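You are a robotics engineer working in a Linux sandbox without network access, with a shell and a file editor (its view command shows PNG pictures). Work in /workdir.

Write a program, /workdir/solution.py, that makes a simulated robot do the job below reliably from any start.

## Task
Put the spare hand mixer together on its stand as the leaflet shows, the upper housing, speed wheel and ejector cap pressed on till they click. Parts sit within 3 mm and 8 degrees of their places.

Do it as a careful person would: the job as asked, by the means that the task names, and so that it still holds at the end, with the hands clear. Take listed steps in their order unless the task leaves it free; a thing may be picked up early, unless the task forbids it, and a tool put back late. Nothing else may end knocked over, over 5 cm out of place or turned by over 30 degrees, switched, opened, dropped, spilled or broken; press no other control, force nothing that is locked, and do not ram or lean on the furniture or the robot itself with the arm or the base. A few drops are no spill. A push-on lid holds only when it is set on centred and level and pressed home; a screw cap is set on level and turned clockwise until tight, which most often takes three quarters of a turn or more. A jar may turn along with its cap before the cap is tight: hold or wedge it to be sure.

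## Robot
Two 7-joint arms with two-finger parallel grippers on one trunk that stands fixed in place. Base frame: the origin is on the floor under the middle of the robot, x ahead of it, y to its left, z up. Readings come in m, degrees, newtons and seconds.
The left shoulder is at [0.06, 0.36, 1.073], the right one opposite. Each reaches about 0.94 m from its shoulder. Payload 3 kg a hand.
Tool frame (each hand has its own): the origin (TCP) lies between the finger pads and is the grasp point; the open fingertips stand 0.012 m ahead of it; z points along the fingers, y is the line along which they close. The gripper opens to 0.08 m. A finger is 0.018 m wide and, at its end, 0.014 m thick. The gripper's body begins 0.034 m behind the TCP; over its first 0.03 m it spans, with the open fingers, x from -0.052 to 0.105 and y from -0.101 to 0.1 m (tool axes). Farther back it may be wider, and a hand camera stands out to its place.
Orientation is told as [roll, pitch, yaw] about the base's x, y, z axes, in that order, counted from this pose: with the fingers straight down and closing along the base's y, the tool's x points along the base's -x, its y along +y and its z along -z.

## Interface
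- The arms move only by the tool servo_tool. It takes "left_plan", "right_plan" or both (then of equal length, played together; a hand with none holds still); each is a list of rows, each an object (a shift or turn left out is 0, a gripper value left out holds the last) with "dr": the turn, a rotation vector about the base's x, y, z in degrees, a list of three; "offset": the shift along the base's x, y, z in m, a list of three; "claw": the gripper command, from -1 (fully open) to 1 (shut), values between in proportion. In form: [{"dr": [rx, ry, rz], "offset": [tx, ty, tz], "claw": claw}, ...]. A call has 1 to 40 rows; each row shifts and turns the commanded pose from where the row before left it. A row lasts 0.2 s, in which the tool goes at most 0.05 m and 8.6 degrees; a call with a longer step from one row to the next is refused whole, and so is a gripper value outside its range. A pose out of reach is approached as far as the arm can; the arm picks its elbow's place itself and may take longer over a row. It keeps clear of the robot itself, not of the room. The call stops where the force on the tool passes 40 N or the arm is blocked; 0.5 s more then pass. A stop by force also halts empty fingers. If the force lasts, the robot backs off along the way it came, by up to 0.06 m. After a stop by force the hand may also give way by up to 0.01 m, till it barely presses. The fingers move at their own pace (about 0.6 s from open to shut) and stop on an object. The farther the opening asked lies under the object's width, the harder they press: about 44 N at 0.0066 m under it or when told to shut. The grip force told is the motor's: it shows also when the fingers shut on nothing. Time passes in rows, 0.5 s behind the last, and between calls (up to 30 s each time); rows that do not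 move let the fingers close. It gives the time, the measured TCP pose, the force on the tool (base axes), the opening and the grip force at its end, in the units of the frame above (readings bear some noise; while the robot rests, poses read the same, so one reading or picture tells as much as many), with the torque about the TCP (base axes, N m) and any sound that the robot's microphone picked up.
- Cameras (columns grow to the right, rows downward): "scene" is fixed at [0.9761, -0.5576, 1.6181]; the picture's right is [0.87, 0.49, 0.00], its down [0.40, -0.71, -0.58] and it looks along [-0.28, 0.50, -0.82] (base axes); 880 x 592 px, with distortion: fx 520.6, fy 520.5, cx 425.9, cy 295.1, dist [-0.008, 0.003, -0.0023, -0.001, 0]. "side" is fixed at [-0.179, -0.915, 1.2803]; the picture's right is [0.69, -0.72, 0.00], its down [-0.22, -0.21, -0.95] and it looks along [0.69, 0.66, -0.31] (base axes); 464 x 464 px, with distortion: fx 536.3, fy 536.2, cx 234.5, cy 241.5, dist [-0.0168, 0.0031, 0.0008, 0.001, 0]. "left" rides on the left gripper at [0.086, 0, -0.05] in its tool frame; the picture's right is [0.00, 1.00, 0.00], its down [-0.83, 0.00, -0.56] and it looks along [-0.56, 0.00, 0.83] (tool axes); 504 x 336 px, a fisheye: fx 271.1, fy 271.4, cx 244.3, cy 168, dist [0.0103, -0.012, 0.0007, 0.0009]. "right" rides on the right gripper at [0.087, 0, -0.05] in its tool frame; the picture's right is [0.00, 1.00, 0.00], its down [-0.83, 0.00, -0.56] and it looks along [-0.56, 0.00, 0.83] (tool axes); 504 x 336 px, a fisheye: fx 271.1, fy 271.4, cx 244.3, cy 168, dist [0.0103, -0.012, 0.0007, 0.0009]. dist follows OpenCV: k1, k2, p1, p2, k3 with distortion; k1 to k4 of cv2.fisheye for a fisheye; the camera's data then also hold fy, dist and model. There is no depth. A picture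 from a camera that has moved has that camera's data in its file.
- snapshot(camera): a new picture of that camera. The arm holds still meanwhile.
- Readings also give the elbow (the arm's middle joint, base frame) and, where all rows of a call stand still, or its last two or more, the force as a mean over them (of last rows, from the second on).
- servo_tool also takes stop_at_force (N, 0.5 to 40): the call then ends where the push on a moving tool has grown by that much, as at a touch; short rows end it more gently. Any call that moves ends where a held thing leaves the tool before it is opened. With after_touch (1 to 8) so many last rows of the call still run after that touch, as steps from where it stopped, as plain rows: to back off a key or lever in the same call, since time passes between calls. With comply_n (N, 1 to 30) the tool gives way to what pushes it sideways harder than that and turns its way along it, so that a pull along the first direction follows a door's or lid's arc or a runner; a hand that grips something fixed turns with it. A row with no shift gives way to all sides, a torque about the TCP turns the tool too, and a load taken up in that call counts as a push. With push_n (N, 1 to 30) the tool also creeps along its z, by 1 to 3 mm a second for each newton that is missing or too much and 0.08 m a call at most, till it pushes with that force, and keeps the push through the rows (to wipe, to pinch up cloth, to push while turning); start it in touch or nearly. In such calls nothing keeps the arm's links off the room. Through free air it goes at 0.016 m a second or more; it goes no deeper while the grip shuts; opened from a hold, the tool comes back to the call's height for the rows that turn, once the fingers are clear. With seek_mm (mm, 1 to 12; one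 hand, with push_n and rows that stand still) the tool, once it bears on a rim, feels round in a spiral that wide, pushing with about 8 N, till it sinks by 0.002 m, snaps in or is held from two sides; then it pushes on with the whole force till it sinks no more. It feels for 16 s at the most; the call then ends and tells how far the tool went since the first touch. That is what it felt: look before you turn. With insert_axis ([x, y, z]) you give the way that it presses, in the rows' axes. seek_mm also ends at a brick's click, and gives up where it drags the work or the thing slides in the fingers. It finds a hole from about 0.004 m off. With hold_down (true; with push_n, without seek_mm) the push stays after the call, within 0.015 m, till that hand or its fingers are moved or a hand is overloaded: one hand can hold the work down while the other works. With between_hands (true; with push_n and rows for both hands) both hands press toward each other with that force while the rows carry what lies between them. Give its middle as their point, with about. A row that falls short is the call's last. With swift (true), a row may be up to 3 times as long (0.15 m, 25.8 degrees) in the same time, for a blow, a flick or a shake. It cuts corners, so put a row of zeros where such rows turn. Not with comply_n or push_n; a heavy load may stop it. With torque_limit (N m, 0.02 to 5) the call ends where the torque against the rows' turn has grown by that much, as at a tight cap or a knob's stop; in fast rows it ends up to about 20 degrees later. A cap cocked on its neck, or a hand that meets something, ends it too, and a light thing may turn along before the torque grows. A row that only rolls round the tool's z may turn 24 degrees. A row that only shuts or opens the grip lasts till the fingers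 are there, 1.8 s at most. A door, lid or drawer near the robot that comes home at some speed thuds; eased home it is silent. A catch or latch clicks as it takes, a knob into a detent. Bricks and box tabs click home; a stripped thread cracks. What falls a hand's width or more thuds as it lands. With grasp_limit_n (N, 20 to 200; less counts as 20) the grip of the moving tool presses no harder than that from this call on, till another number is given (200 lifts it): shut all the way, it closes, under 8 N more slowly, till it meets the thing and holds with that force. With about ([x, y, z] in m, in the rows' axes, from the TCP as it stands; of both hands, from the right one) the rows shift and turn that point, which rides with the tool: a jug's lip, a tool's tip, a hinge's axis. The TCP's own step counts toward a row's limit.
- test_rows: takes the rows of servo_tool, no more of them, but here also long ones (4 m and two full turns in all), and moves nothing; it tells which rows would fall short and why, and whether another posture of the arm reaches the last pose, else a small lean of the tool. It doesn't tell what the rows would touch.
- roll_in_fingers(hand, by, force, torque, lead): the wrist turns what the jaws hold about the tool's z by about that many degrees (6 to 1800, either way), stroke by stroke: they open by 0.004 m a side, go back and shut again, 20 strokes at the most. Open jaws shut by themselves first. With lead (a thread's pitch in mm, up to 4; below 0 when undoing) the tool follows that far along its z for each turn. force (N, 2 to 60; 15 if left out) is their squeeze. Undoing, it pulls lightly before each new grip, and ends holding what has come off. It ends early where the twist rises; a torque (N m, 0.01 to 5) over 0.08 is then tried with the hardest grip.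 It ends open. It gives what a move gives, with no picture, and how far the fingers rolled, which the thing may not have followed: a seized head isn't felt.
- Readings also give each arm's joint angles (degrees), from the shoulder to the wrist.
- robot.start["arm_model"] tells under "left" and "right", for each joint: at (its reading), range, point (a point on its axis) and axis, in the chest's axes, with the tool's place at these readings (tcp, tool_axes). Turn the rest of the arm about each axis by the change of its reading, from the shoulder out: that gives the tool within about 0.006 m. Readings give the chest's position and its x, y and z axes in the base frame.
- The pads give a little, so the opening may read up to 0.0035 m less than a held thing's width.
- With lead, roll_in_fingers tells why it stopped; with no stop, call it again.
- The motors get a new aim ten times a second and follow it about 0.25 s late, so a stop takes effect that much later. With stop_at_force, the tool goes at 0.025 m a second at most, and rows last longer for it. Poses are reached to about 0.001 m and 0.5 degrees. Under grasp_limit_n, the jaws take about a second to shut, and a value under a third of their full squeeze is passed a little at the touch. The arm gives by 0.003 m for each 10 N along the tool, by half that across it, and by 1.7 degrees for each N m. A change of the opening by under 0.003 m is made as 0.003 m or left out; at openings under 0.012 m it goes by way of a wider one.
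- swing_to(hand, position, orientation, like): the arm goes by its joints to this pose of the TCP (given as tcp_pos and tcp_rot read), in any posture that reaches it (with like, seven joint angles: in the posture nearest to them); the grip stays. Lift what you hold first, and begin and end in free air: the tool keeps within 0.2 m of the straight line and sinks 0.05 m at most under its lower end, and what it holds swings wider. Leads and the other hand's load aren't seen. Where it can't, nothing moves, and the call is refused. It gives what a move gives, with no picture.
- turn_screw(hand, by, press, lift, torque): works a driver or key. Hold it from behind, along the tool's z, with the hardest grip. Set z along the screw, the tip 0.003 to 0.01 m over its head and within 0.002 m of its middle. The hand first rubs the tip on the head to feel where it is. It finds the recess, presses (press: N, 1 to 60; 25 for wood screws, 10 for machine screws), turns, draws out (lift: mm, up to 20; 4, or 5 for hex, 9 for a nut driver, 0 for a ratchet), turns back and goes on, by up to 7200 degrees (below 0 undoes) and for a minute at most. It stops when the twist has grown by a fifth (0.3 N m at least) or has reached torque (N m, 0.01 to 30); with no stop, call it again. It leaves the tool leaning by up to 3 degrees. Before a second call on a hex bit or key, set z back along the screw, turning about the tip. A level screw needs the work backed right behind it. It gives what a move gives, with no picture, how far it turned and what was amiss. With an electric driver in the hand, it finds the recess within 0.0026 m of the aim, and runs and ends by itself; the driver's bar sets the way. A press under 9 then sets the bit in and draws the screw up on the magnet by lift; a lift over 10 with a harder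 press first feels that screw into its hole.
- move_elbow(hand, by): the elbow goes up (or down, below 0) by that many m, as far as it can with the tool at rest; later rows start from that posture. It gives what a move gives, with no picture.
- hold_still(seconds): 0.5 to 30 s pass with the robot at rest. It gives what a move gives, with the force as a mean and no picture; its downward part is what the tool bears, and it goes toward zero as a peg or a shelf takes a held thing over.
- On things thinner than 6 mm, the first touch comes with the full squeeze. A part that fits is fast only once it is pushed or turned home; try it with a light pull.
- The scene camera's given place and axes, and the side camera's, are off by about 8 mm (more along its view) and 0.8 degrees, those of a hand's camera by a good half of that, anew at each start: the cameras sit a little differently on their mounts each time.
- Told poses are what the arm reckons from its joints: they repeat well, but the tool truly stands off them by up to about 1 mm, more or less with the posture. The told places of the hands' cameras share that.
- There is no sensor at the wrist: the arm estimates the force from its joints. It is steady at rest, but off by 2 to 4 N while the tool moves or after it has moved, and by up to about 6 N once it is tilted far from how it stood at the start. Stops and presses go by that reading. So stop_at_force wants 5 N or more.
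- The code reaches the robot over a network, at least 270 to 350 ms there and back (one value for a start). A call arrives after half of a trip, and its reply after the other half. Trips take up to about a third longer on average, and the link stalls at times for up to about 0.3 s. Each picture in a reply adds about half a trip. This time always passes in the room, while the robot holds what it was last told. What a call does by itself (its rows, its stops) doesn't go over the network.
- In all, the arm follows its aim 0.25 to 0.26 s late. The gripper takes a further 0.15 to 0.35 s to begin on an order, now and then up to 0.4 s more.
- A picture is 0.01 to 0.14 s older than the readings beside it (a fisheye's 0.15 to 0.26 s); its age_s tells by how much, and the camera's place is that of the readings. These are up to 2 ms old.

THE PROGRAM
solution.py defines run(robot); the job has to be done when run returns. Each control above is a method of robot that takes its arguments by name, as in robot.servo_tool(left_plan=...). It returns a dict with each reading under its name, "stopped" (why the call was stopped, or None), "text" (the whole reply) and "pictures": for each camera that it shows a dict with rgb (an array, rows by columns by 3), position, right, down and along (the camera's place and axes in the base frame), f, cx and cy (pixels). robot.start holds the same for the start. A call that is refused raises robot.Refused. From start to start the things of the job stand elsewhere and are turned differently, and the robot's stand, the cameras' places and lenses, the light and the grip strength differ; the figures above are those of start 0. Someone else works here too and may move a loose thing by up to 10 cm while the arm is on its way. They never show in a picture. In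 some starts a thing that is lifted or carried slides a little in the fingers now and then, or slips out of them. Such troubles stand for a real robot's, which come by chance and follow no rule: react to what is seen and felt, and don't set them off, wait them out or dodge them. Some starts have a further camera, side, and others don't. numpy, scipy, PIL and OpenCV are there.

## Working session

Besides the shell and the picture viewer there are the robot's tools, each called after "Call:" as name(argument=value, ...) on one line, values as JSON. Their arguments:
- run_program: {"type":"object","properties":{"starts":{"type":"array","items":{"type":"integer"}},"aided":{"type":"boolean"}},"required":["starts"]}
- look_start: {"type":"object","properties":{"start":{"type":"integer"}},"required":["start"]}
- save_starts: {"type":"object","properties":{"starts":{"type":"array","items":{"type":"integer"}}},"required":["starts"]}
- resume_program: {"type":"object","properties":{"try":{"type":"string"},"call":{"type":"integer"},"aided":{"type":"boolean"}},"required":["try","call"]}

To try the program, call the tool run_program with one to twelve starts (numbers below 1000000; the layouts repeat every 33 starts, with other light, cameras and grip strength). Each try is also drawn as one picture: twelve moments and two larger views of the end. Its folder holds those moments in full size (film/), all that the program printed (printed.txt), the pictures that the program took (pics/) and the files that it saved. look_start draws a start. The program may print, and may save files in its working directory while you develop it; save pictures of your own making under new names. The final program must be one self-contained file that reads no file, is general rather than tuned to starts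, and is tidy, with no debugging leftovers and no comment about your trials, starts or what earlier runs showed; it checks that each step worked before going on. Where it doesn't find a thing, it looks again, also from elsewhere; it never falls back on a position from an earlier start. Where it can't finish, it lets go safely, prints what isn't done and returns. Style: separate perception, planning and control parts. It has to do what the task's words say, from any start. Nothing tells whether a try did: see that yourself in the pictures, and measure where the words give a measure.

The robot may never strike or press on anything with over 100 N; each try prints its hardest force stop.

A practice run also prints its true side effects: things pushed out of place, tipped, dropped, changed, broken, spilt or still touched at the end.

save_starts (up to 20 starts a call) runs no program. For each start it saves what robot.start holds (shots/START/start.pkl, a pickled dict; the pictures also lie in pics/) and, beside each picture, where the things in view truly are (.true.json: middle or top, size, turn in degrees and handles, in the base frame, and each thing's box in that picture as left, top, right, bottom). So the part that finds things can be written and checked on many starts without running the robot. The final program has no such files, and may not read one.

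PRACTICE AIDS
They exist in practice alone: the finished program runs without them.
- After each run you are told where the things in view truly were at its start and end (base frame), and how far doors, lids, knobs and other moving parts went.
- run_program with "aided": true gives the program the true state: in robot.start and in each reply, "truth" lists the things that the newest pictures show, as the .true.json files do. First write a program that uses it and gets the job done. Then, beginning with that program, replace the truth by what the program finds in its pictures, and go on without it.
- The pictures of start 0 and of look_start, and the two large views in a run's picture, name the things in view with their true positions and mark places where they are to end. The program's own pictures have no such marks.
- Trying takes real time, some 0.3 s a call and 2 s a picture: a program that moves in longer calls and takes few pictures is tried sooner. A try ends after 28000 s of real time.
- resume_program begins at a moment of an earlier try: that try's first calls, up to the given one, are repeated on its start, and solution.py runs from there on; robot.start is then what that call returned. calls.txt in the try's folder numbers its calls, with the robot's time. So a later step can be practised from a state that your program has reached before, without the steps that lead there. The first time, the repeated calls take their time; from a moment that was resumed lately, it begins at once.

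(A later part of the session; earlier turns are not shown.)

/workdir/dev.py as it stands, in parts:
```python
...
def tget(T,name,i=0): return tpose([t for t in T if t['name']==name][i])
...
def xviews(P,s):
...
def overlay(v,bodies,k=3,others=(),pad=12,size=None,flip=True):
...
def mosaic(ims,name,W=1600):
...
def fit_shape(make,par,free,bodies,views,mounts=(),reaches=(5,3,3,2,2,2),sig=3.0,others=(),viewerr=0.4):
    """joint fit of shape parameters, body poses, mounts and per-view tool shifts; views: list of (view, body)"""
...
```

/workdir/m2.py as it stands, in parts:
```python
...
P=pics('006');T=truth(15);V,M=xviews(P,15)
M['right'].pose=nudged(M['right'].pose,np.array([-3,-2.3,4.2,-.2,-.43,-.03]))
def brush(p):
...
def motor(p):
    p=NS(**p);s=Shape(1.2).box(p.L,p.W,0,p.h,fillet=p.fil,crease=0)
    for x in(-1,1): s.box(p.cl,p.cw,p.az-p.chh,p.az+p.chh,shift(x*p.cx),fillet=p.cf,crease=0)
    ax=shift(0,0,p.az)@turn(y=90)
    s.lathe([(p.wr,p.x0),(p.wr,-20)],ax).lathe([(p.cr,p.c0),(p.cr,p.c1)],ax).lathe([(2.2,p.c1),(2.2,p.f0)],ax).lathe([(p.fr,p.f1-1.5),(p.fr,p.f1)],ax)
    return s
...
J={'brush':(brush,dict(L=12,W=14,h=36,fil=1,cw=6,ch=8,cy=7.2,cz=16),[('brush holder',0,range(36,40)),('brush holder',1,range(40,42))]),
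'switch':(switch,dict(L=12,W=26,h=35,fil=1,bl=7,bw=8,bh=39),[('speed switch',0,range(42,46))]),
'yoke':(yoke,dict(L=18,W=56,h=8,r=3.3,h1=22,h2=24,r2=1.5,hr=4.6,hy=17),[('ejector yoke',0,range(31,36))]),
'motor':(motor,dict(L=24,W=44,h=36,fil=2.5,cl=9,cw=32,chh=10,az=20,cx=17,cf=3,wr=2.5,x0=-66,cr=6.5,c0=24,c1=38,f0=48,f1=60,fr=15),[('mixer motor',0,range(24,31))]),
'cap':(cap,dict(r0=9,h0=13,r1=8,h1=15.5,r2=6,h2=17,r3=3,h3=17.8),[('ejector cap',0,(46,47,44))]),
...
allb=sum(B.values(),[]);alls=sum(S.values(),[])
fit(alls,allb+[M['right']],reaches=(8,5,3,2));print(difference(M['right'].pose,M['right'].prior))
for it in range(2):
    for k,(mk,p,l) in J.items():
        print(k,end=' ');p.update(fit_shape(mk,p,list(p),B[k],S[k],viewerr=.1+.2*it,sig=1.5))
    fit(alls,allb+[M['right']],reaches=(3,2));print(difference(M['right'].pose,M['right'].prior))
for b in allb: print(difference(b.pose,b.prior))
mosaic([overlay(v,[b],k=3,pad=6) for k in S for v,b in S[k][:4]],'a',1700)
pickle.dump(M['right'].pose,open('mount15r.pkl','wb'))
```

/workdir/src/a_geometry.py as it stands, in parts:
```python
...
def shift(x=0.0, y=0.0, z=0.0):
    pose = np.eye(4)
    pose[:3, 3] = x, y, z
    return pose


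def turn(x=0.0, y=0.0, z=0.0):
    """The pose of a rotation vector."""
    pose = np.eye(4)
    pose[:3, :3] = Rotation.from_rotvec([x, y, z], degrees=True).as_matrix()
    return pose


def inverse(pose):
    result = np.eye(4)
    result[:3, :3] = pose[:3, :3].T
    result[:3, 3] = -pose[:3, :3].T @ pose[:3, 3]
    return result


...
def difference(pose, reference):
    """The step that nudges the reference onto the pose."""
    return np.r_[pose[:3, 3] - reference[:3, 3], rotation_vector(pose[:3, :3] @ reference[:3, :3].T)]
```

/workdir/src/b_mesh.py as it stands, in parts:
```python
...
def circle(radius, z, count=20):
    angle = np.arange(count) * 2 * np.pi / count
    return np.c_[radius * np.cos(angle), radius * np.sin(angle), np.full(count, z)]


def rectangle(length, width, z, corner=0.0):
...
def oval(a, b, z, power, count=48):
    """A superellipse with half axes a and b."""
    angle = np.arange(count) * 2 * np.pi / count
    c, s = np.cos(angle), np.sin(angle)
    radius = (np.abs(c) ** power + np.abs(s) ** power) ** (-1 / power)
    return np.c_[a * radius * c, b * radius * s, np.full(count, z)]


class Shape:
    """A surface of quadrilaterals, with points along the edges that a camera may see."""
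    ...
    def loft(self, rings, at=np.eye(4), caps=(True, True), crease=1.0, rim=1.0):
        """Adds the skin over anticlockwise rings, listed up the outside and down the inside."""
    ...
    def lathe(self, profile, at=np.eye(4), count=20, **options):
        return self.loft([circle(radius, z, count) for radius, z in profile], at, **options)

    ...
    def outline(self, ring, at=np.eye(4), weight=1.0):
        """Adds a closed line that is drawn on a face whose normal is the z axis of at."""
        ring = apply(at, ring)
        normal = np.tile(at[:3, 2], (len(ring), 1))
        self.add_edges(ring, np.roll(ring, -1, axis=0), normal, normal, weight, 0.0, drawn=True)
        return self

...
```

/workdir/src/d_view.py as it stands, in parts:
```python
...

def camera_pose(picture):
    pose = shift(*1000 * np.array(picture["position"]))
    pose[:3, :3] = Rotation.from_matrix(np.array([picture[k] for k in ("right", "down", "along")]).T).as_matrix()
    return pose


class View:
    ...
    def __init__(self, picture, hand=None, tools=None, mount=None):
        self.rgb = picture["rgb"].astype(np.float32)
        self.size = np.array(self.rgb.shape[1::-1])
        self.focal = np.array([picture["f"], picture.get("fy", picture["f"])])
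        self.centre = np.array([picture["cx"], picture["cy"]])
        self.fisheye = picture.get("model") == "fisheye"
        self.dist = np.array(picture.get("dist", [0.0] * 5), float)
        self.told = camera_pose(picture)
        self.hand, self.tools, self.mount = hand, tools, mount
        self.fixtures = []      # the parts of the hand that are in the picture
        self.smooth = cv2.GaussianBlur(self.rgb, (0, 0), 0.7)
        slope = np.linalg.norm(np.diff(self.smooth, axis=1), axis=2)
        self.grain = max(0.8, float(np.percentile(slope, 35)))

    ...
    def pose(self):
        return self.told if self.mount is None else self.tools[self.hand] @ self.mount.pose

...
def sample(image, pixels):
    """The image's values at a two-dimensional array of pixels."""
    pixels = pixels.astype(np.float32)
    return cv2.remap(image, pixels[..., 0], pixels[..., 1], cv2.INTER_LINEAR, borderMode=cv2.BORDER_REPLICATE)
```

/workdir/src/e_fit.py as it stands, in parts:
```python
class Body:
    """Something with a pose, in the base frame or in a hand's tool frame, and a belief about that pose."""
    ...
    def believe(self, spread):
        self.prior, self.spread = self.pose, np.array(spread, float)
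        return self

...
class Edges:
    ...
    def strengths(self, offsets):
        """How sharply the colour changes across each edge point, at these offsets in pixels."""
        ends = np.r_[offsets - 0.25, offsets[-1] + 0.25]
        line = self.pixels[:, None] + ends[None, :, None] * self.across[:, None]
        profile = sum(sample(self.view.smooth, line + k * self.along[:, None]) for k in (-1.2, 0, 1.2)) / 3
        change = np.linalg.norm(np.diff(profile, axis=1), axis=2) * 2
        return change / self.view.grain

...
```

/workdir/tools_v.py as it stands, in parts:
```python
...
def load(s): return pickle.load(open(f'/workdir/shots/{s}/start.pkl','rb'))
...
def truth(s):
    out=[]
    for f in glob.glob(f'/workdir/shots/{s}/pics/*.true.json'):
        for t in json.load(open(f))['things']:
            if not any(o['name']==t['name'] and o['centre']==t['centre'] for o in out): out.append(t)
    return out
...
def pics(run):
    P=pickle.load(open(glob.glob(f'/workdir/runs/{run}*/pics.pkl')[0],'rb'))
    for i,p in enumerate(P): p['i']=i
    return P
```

View /workdir/view/a.png

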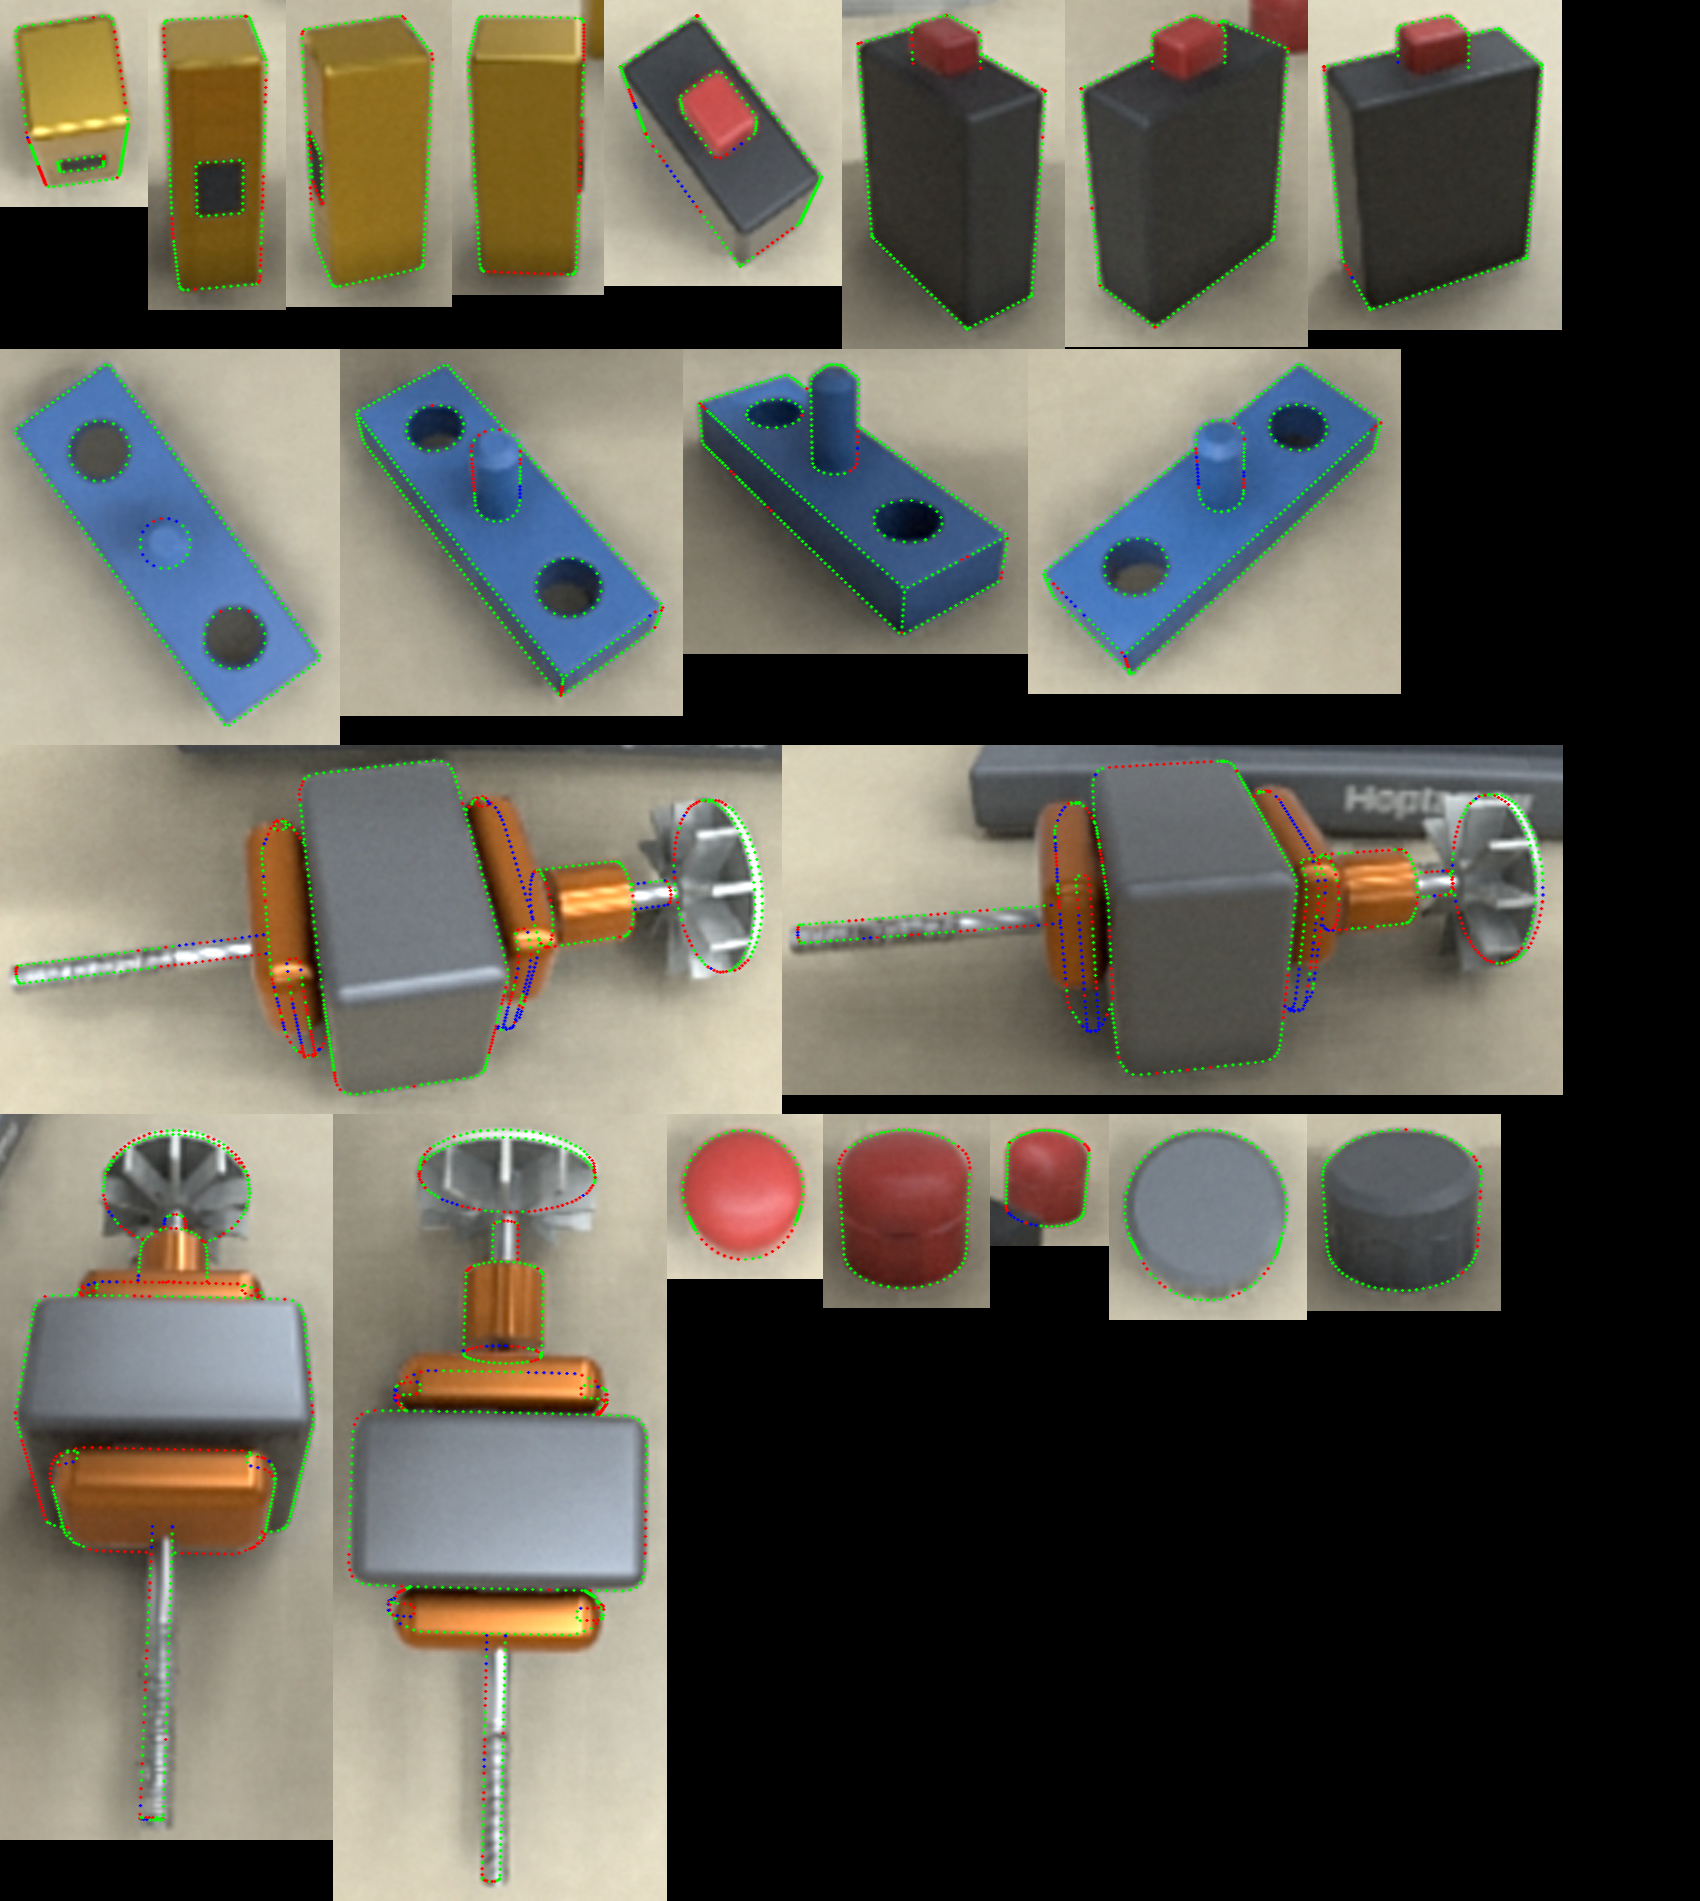

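```bash
cd /workdir; python3 - <<'E'
s=open('src/e_fit.py').read()
s=s.replace('''        profile = sum(sample(self.view.smooth, line + k * self.along[:, None]) for k in (-1.2, 0, 1.2)) / 3
        change = np.linalg.norm(np.diff(profile, axis=1), axis=2) * 2
''','''        profile = sum(sample(self.view.light, line + k * self.along[:, None]) for k in (-1.2, 0, 1.2)) / 3
        gain = 255 / GAMMA * (profile.mean(axis=1, keepdims=True) + 0.005) ** (1 / GAMMA - 1)
        change = np.linalg.norm(np.diff(profile, axis=1) * gain, axis=2) * 2
''')
open('src/e_fit.py','w').write(s)
s=open('src/d_view.py').read()
s=s.replace('''        slope = np.linalg''','''        self.light = cv2.GaussianBlur((self.rgb / 255) ** GAMMA, (0, 0), 0.7)
        slope = np.linalg''').replace('''def camera_pose''','''GAMMA = 2.2


def camera_pose''')
open('src/d_view.py','w').write(s)
s=open('m2.py').read()
s=s.replace("cl=9,cw=32,chh=10,az=20,cx=17,cf=3,wr=2.5,x0=-66,cr=6.5,c0=24,c1=38","cl=9.5,cw=32,chh=10,az=19,cz=21,cx=18,cf=3,wr=2.5,x0=-66,cr=6.5,c0=25,c1=39").replace("L=24,W=44","L=26,W=44").replace("p.az-p.chh,p.az+p.chh","p.cz-p.chh,p.cz+p.chh").replace("[-3,-2.3,4.2,-.2,-.43,-.03]","[-3.7,-2.5,2.1,-.12,-.46,-.4]").replace("reaches=(8,5,3,2)","reaches=(4,3,2)").replace("sig=1.5)","sig=1.0,reaches=(3,2,2,2))").replace("h=35,fil=1","h=34,fil=1").replace("hy=17)","hy=17.5)")
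s=s.replace("for k in S for v,b in S[k][:4]","for k in ['motor'] for v,b in S[k][:6]")
open('m2.py','w').write(s)
E
python3 m2.py | tail -15; sed -i 's/^GAMMA = 2.2/GAMMA = 1.0/' src/d_view.py;  python3 m2.py | tail -14 | head -7;  sed -i 's/^GAMMA = 1.0/GAMMA = 2.2/' src/d_view.py; python3 m2.py >/dev/null
```

```text
[-4.3  -2.65  1.92 -0.23 -0.22 -0.35]
brush L=12.01 W=14.21 h=35.93 fil=1.04(±0.2) cw=6.48(±0.2) ch=8.61(±0.2) cy=7.10 cz=17.74(±0.2) | rms 0.29 terr [0.12 0.18 0.08]
switch L=11.93(±0.2) W=25.79(±0.2) h=33.59(±0.2) fil=0.46(±0.3) bl=5.83(±0.2) bw=7.71(±0.2) bh=38.85 | rms 0.24 terr [0.09 0.15 0.11]
yoke L=17.94 W=56.03 h=8.52 r=3.48 h1=22.34(±0.3) h2=24.03(±0.5) r2=1.74(±0.7) hr=4.87 hy=17.58 | rms 0.24 terr [0.27 0.12 0.17]
motor L=25.80 W=44.05 h=35.57 fil=2.40(±0.2) cl=9.80 cw=32.21(±0.2) chh=9.52 az=17.77 cz=23.01 cx=18.14 cf=3.75(±0.2) wr=2.41 x0=-66.30 cr=6.86 c0=24.78(±0.2) c1=39.58 f0=47.74(±0.2) f1=59.51 fr=16.17 | rms 0.31 terr [0.19 0.09 0.11]
cap r0=8.91 h0=14.41(±0.5) r1=7.91(±0.7) h1=15.33(±0.5) r2=5.75(±0.9) h2=16.46(±0.5) r3=2.90(±1.0) h3=17.58(±1.0) | rms 0.29 terr [0.06 0.06 0.01]
swheel r0=10.63 h0=12.12(±0.3) r1=9.04(±0.8) h1=13.61(±0.5) | rms 0.24 terr [0.06 0.08 0.03]
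[-4.27 -2.58  1.97 -0.23 -0.24 -0.28]
[-0.28  0.7  -0.01 -0.   -0.    0.05]
[-0.23  0.82 -0.01 -0.   -0.    0.22]
[ 0.33  0.43 -0.04 -0.    0.    0.15]
[-0.37  0.98 -0.04 -0.    0.    0.05]
[-0.37  0.14 -0.01  0.    0.    0.18]
[ 0.33  0.63  0.   -0.    0.    0.  ]
[ 0.32  0.62 -0.   -0.    0.   -0.  ]
brush L=11.73 W=14.00 h=35.88 fil=0.88(±0.2) cw=6.09(±0.2) ch=8.38(±0.2) cy=7.07 cz=17.61(±0.2) | rms 0.3 terr [0.11 0.14 0.06]
switch L=11.79(±0.2) W=25.68(±0.2) h=33.48(±0.2) fil=0.47(±0.3) bl=5.96(±0.2) bw=7.85(±0.2) bh=38.72 | rms 0.23 terr [0.09 0.13 0.11]
yoke L=17.95 W=56.25 h=8.31 r=3.40 h1=22.16(±0.3) h2=23.98(±0.5) r2=1.58(±0.7) hr=4.72 hy=17.62 | rms 0.23 terr [0.24 0.13 0.15]
motor L=26.11 W=44.11 h=35.71 fil=2.66(±0.2) cl=9.61 cw=32.37(±0.2) chh=10.02 az=17.74 cz=22.88 cx=18.15 cf=4.16(±0.2) wr=2.38 x0=-66.36 cr=6.64 c0=24.82(±0.2) c1=40.04 f0=48.26(±0.2) f1=59.62 fr=16.20 | rms 0.31 terr [0.19 0.08 0.12]
cap r0=8.84 h0=14.24(±0.5) r1=7.79(±0.7) h1=15.28(±0.5) r2=5.72(±0.9) h2=16.46(±0.6) r3=2.91(±0.9) h3=17.61(±0.6) | rms 0.26 terr [0.06 0.06 0.02]
swheel r0=10.61 h0=12.04(±0.3) r1=9.05(±0.8) h1=13.49(±0.5) | rms 0.25 terr [0.05 0.07 0.03]
[-3.88 -2.65  1.87 -0.23 -0.36 -0.33]
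```

View /workdir/view/a.png

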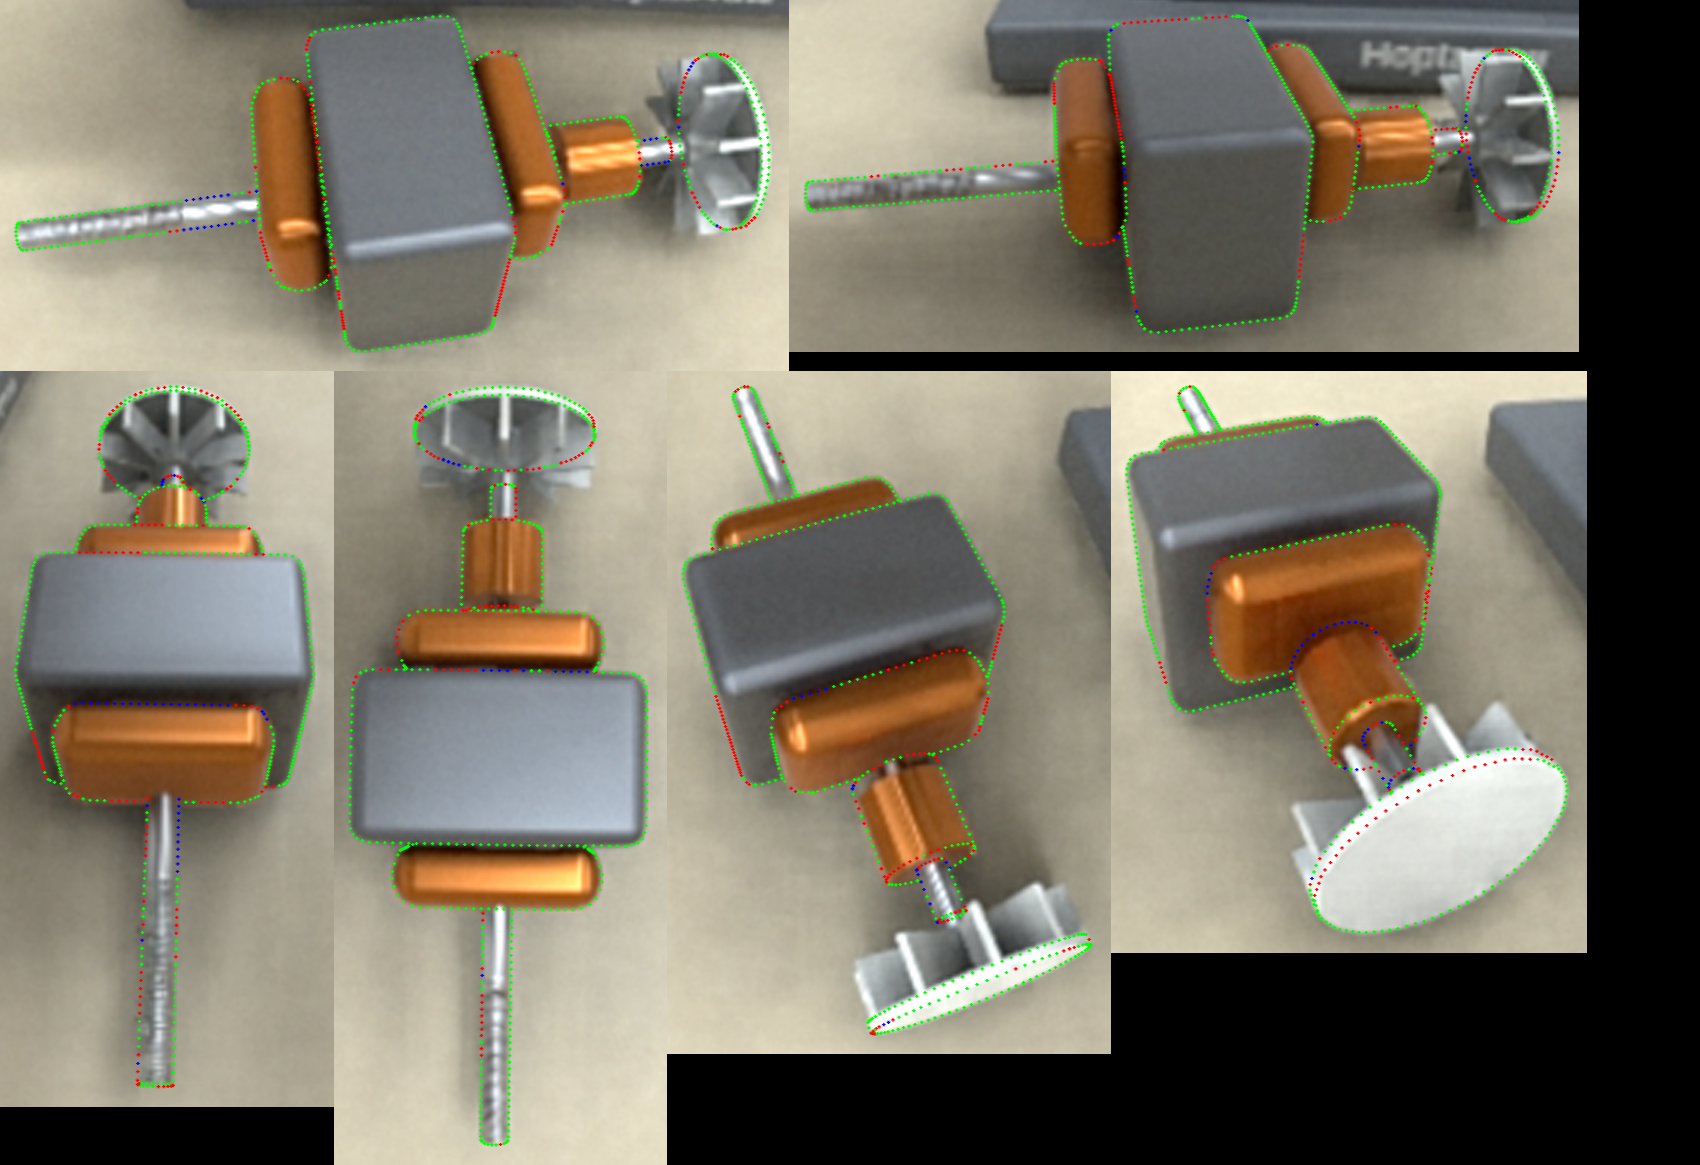

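```bash
cd /workdir; sed -i 's/^GAMMA = 2.2/GAMMA = 1.6/' src/d_view.py; cat > m3.py <<'E'
from dev import *
from types import SimpleNamespace as NS
P=pics('006');T=truth(15);V,M=xviews(P,15)
M['right'].pose=pickle.load(open('mount15r.pkl','rb'));M['right'].believe((.1,.1,.1,.03,.03,.03))
def stand(p):
    p=NS(**p);s=Shape(2.5).box(p.L,p.W,p.z0,p.h,fillet=p.fil,crease=0)
    s.loft([oval(p.a0,p.b0,p.h,p.pw),oval(p.a1,p.b1,p.hr,p.pw),oval(p.a2,p.b2,p.hr,p.pw),oval(p.a3,p.b3,p.h,p.pw)],shift(p.cx),caps=(False,False))
    for y in (-1,1): s.lathe([(p.ro,p.h),(p.ro,p.hs),(p.r1,p.hs),(p.r2,p.hs-p.ch),(p.r2,p.h)],shift(p.sx,y*p.sy),caps=(False,False)).outline(circle(p.r2,p.hs-p.ch),shift(p.sx,y*p.sy)).outline(circle(p.ro,p.h),shift(p.sx,y*p.sy))
    s.outline(oval(p.a3,p.b3,p.h,p.pw),shift(p.cx))
    return s
ps=dict(L=256,W=112,z0=0,h=18,fil=2,a0=96,b0=44,a1=97.5,b1=46.5,a2=95.5,b2=44.5,a3=93,b3=42,hr=26,pw=4,cx=-16,ro=8.8,r1=6,r2=3.7,ch=3,hs=45,sx=102,sy=28)
b=Body(stand(ps),tget(T,'mixer stand'),spread=(.3,.3,.05,.02,.02,.1))
vs=[(V[i],b) for i in range(50,57)]
ps=fit_shape(stand,ps,[k for k in ps if k not in('z0','a0','b0')],[b],vs,[M['right']],sig=1,reaches=(3,3,2,2,2))
print(b.pose[:3,3])
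def upper(p):
    p=NS(**p);s=Shape(2.0)
    s.loft([oval(p.a,p.b,0,p.pw),oval(p.a,p.b,p.z1,p.pw),oval(p.a-p.i2,p.b-p.j2,p.z2,p.pw),oval(p.a-p.i3,p.b-p.j3,p.z3,p.pw),oval(p.a-p.i4,p.b-p.j4,p.z4,p.pw)])
    side=np.array([[p.x1,p.z4],[p.x1,p.zt-p.r],[p.x1-.293*p.r,p.zt-.293*p.r],[p.x1-p.r,p.zt],[p.x0,p.zt],[p.x0,p.z4]])
    s.box(p.x3-p.x0,p.w,p.z4-9,p.zt,shift((p.x0+p.x3)/2),fillet=p.f,crease=0)
    s.box(p.x1-p.x2,p.w,p.z4-9,p.zt-p.r,shift((p.x1+p.x2)/2),fillet=p.f,crease=0)
    s.box(p.x1-p.r-p.x0,p.w,p.zu,p.zt,shift((p.x0+p.x1-p.r)/2),fillet=p.f,crease=0)
    s.lathe([(p.r1,p.zt),(p.r1,p.h1)],shift(p.p1)).lathe([(p.r2,p.zt),(p.r2,p.h2)],shift(p.p2))
    return s
pu=dict(a=92,b=41,pw=4,z1=28,z2=42,z3=51,z4=55,i2=2,j2=2,i3=9,j3=8,i4=20,j4=17,x0=-72,x3=-45,x2=48,x1=72,r=12,zt=94,zu=75,w=24,f=4,r1=4,r2=3.2,h1=103,h2=101,p1=-58,p2=-20)
u=Body(upper(pu),tget(T,'upper mixer housing'),spread=(1,1,.05,.02,.02,.5))
vu=[(V[i],u) for i in range(57,64)]
mosaic([overlay(V[i],[b],k=2) for i in (50,54,55)]+[overlay(v,[u],k=2) for v,_ in vu[:4]],'a',1700)
E
python3 m3.py
```

```text
L=256.00(±0.3) W=111.90 h=19.66 fil=2.50(±0.2) a1=96.92 b1=45.89 a2=94.79 b2=43.79 a3=92.96 b3=41.88 hr=27.97 pw=4.09 cx=-16.02 ro=8.98 r1=5.19(±0.2) r2=3.46 ch=2.04 hs=45.53 sx=102.18 sy=28.03 | rms 0.25 terr [0.31 0.13 0.16]
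[ 763.7  -105.36  739.99]
```

View /workdir/view/a.png

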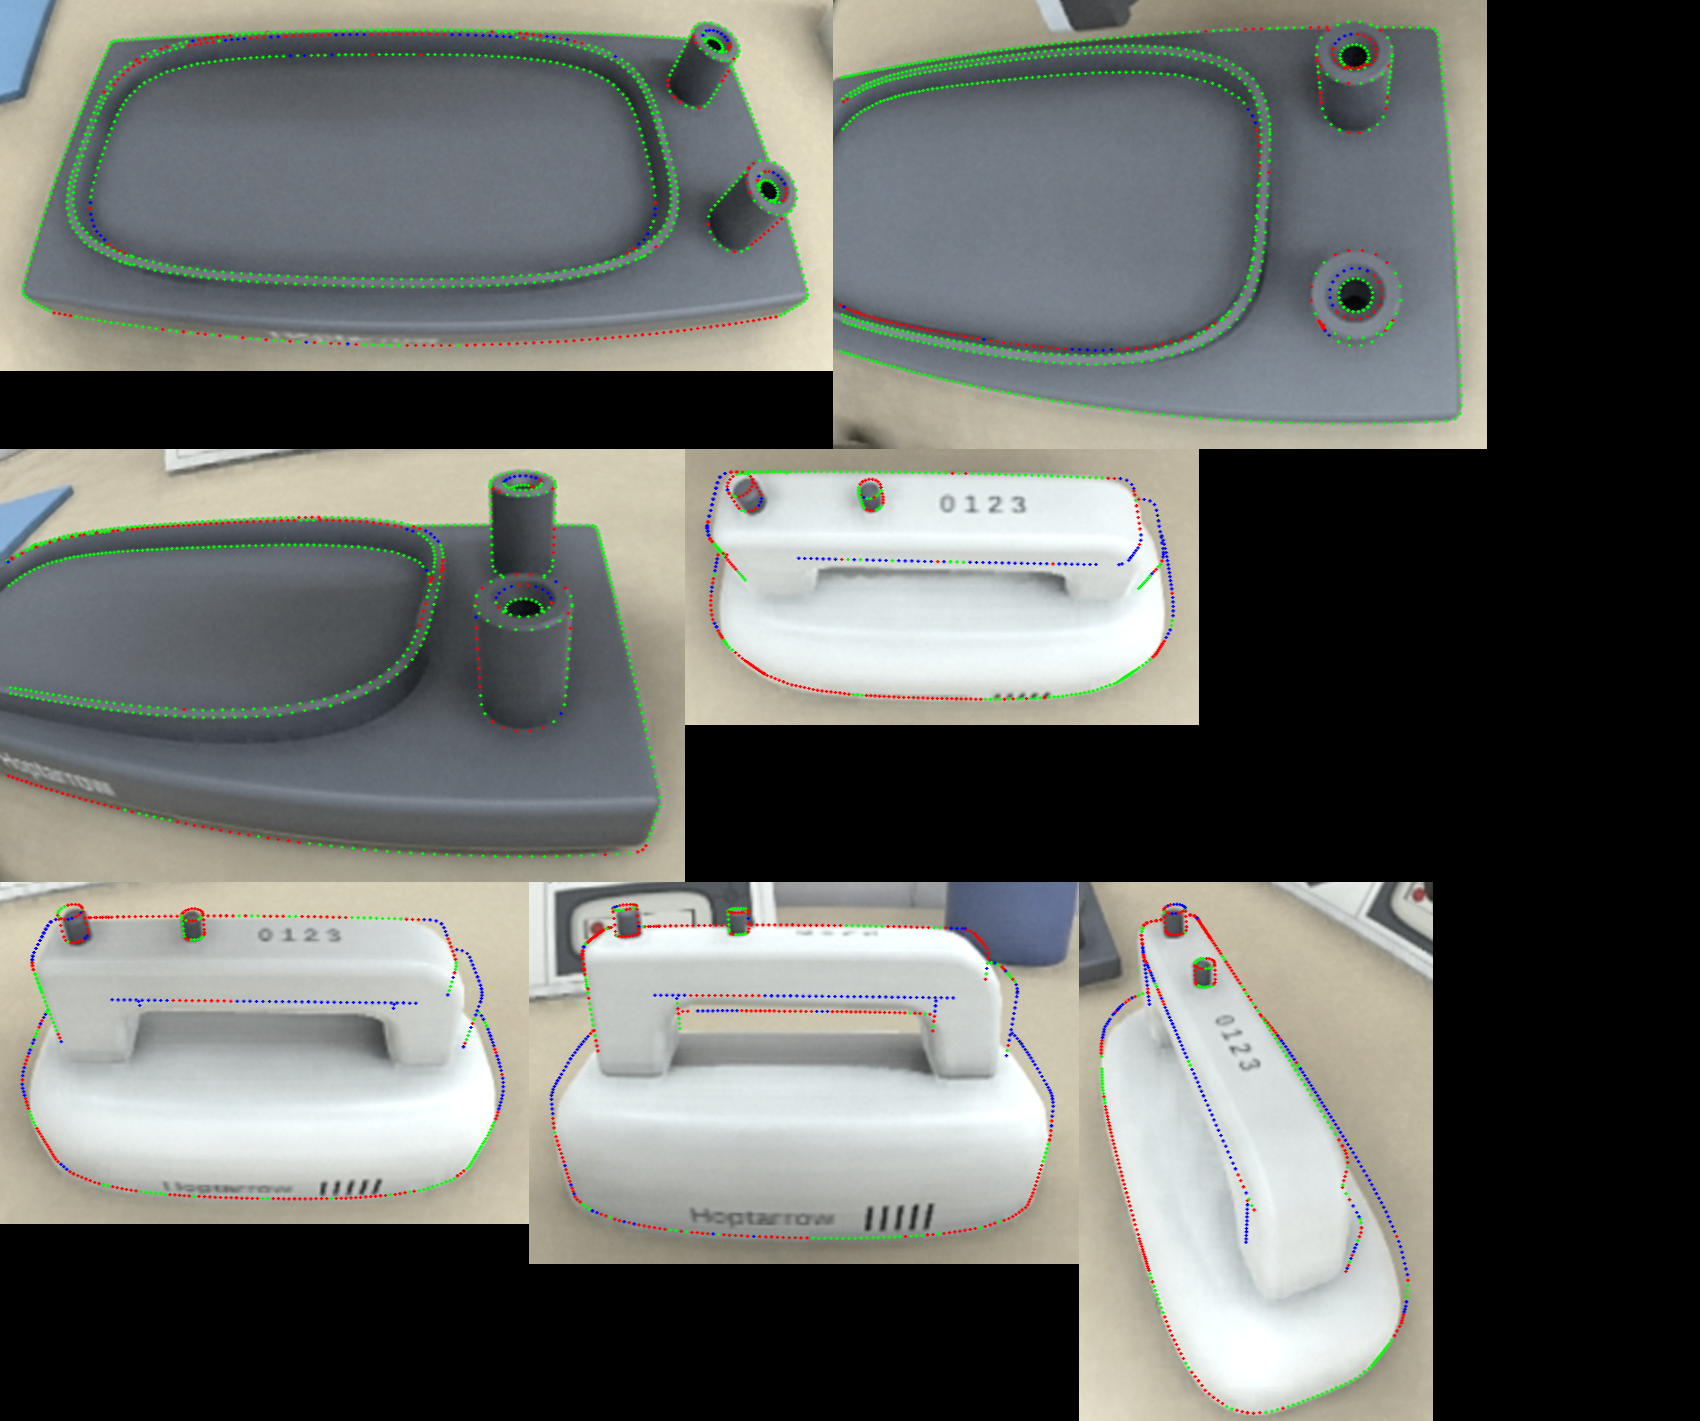

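```bash
cd /workdir; cat > m4.py <<'E'
from dev import *
from types import SimpleNamespace as NS
P=pics('006');T=truth(15);V,M=xviews(P,15)
M['right'].pose=pickle.load(open('mount15r.pkl','rb'));M['right'].believe((.1,.1,.1,.03,.03,.03))
def upper(p):
    p=NS(**p);s=Shape(2.0)
    s.loft([oval(p.a,p.b,0,p.pw),oval(p.a-p.i1,p.b-p.j1,20,p.pw),oval(p.a-p.i2,p.b-p.j2,34,p.pw),oval(p.a-p.i3,p.b-p.j3,44,p.pw),oval(p.a-p.i4,p.b-p.j4,p.z4,p.pw)])
    def side(i,y):
        arc=[[p.x1-p.r+(p.r-i)*np.cos(a),p.zt-p.r+(p.r-i)*np.sin(a),y] for a in np.radians([0,22,45,68,90])]
        return np.array([[p.x1-i,p.zu+i,y]]+arc+[[p.x0+i+p.f,p.zt-i,y],[p.x0+i,p.zt-i-p.f,y],[p.x0+i,p.zu+i+1,y],[p.x0+i+1,p.zu+i,y]])
    s.loft([side(p.f,-p.w/2),side(0,-p.w/2+p.f),side(0,p.w/2-p.f),side(p.f,p.w/2)],turn(x=90),crease=0)
    for a,b in((p.x0,p.x3),(p.x2,p.x1)): s.loft([rectangle(b-a,p.w,z,p.f*1.7) for z in(p.z4-3,p.zu+3)],shift((a+b)/2),crease=0)
    s.lathe([(p.r1,p.zt),(p.r1,p.h1-1),(p.r1-1,p.h1)],shift(p.p1)).lathe([(p.r2,p.zt),(p.r2,p.h2-1),(p.r2-1,p.h2)],shift(p.p2))
    s.outline(circle(p.r1,p.zt),shift(p.p1)).outline(circle(p.r2,p.zt),shift(p.p2))
    return s
pu=dict(a=92,b=41,pw=4,z4=49,i1=.5,j1=.5,i2=3,j2=2,i3=10,j3=8,i4=22,j4=17,x0=-70,x3=-45,x2=48,x1=72,r=18,zt=93,zu=70,w=24,f=2.5,r1=4,r2=3.2,h1=102,h2=101,p1=-58,p2=-20)
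u=Body(upper(pu),tget(T,'upper mixer housing'),spread=(1,1,.05,.02,.02,.5))
vu=[(V[i],u) for i in range(57,64)]
for _ in range(2): pu=fit_shape(upper,pu,list(pu),[u],vu,[M['right']],sig=2,reaches=(5,3,3,2,2,2))
print(difference(u.pose,u.prior))
ims=[overlay(v,[u],k=2) for v,_ in vu[:5]]
# left
def lower(p):
    p=NS(**p);s=Shape(1.5)
    s.loft([oval(p.a0,p.b0,0,p.pw),oval(p.a,p.b,p.z0,p.pw),oval(p.a,p.b,p.z1,p.pw),oval(p.a2,p.b2,p.z1,p.pw),oval(p.a2,p.b2,p.z2,p.pw),oval(p.a3,p.b3,p.z3,p.pw),oval(p.a4,p.b4,p.z3,p.pw),oval(p.a4,p.b4,p.zf,p.pw)],caps=(True,False))
    for y in(-1,1): s.lathe([(p.ro,p.zf),(p.ro,p.zb),(p.ri,p.zb),(p.ri,p.zf)],shift(p.bx,y*p.by),caps=(False,False))
    def pocket(l,w,z,at):
        s.loft([rectangle(l+2*p.t,w+2*p.t,p.zf),rectangle(l+2*p.t,w+2*p.t,z),rectangle(l,w,z),rectangle(l,w,p.zf)],at,caps=(False,False))
    pocket(p.ml,p.mw,p.mz,shift(p.mx));pocket(p.sl,p.sw,p.sz,shift(p.sx))
    for y in(-1,1): pocket(p.kl,p.kw,p.kz,shift(p.kx,y*p.ky))
    return s
pl=dict(a0=90,b0=39,a=92,b=41,pw=4,z0=3,z1=27,a2=90,b2=39,z2=31,a3=89,b3=38,z3=34,a4=87.5,b4=36.5,zf=3,ro=7.5,ri=4.5,zb=17,bx=-48,by=17.5,t=1,ml=29,mw=47,mz=13,mx=0,sl=15,sw=29,sz=15,sx=70,kl=15,kw=17,kz=15,kx=32,ky=18.5)
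def wheel(p):
    p=NS(**p);return Shape(1.0).lathe([(4,0),(4,p.z0),(p.rg,p.z0),(p.rg,p.z1),(p.rh,p.z1),(p.rh,p.z2),(p.rp,p.z2),(p.rp,p.z3),(p.rt,p.z4)],count=24)
pw=dict(z0=14,rg=14.3,z1=21,rh=6.3,z2=32,rp=4,z3=41.5,rt=2,z4=44)
def board(p):
    p=NS(**p);s=Shape(2.5).box(p.L,p.W,0,p.h,fillet=1,crease=0)
    for x in(p.x1,p.x2): s.lathe([(p.r,p.h),(p.r,p.hs)],shift(x,p.y)).outline(circle(p.r,p.h),shift(x,p.y))
    return s
pb=dict(L=220,W=130,h=8,r=6,hs=33,x1=-70,x2=10,y=38)
lo=Body(lower(pl),tget(T,'lower mixer housing'),spread=(.4,.4,.05,.02,.02,.4));bo=Body(board(pb),tget(T,'drying board'),spread=(.4,.4,.05,.02,.02,.4))
ws=[Body(wheel(pw),tget(T,'worm wheel',i),spread=(.4,.4,.05,.02,.02,.4)) for i in(0,1)]
for n,k in(('worm wheel',0),('worm wheel',1),('ejector spring',0),('spare beater',0),('spare beater',1)):
    print(n,np.mean([(inverse(tget(truth(s),'drying board'))@tget(truth(s),n,k))[:3,3] for s in range(33) if any(t['name']=='drying board' for t in truth(s))],0))
sl=[(V[i],lo) for i in range(11)];sw=[(V[i],w) for w in ws for i in(0,1,2,3,9,11,12)];sb=[(V[i],bo) for i in(0,1,2,3,8,9,11,12)]
fit(sl+sw+sb,[M['left']],reaches=(12,8,5,3,3),others=[lo,bo]+ws);print(difference(M['left'].pose,M['left'].prior))
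ims+=[overlay(V[i],[lo,bo]+ws,k=3) for i in(0,3)]
mosaic(ims,'a',1700)
E
python3 m4.py
```

```text
a=92.31(±0.2) b=41.25 pw=4.17 z4=48.13(±0.9) i1=0.26(±0.2) j1=0.37 i2=2.60(±0.2) j2=3.15(±0.2) i3=10.29(±0.3) j3=9.34(±1.4) i4=22.02(±2.0) j4=17.42(±1.8) x0=-70.18(±0.2) x3=-43.64(±0.5) x2=48.58(±0.4) x1=72.65(±0.2) r=19.74(±0.9) zt=93.42(±0.2) zu=71.18(±0.2) w=25.71 f=3.62(±0.2) r1=3.90 r2=2.84 h1=102.69(±0.2) h2=101.76(±0.3) p1=-56.16 p2=-20.05 | rms 0.28 terr [0.14 0.21 0.1 ]
a=92.32(±0.2) b=41.28 pw=4.17 z4=48.05(±0.9) i1=0.27(±0.2) j1=0.39 i2=2.61(±0.2) j2=3.20(±0.2) i3=10.27(±0.3) j3=10.19(±1.3) i4=22.03(±2.0) j4=17.45(±1.8) x0=-70.19(±0.2) x3=-43.38(±0.5) x2=49.59(±0.5) x1=72.36(±0.2) r=27.47(±0.5) zt=93.41 zu=70.85(±0.3) w=25.70 f=3.65(±0.2) r1=3.90 r2=2.84 h1=102.67(±0.2) h2=101.75(±0.3) p1=-56.15 p2=-20.05 | rms 0.28 terr [0.15 0.21 0.1 ]
[-0.68 -0.1  -0.01  0.    0.    0.57]
worm wheel [-25.06 -40.01   8.  ]
worm wheel [ 35.03 -40.03   8.  ]
ejector spring [-79.96 -39.94   8.  ]
spare beater [-69.97  37.13   7.  ]
spare beater [10.14 37.21  7.  ]
[ 5.55 -2.06 -5.36 -0.5  -1.21 -0.07]
```

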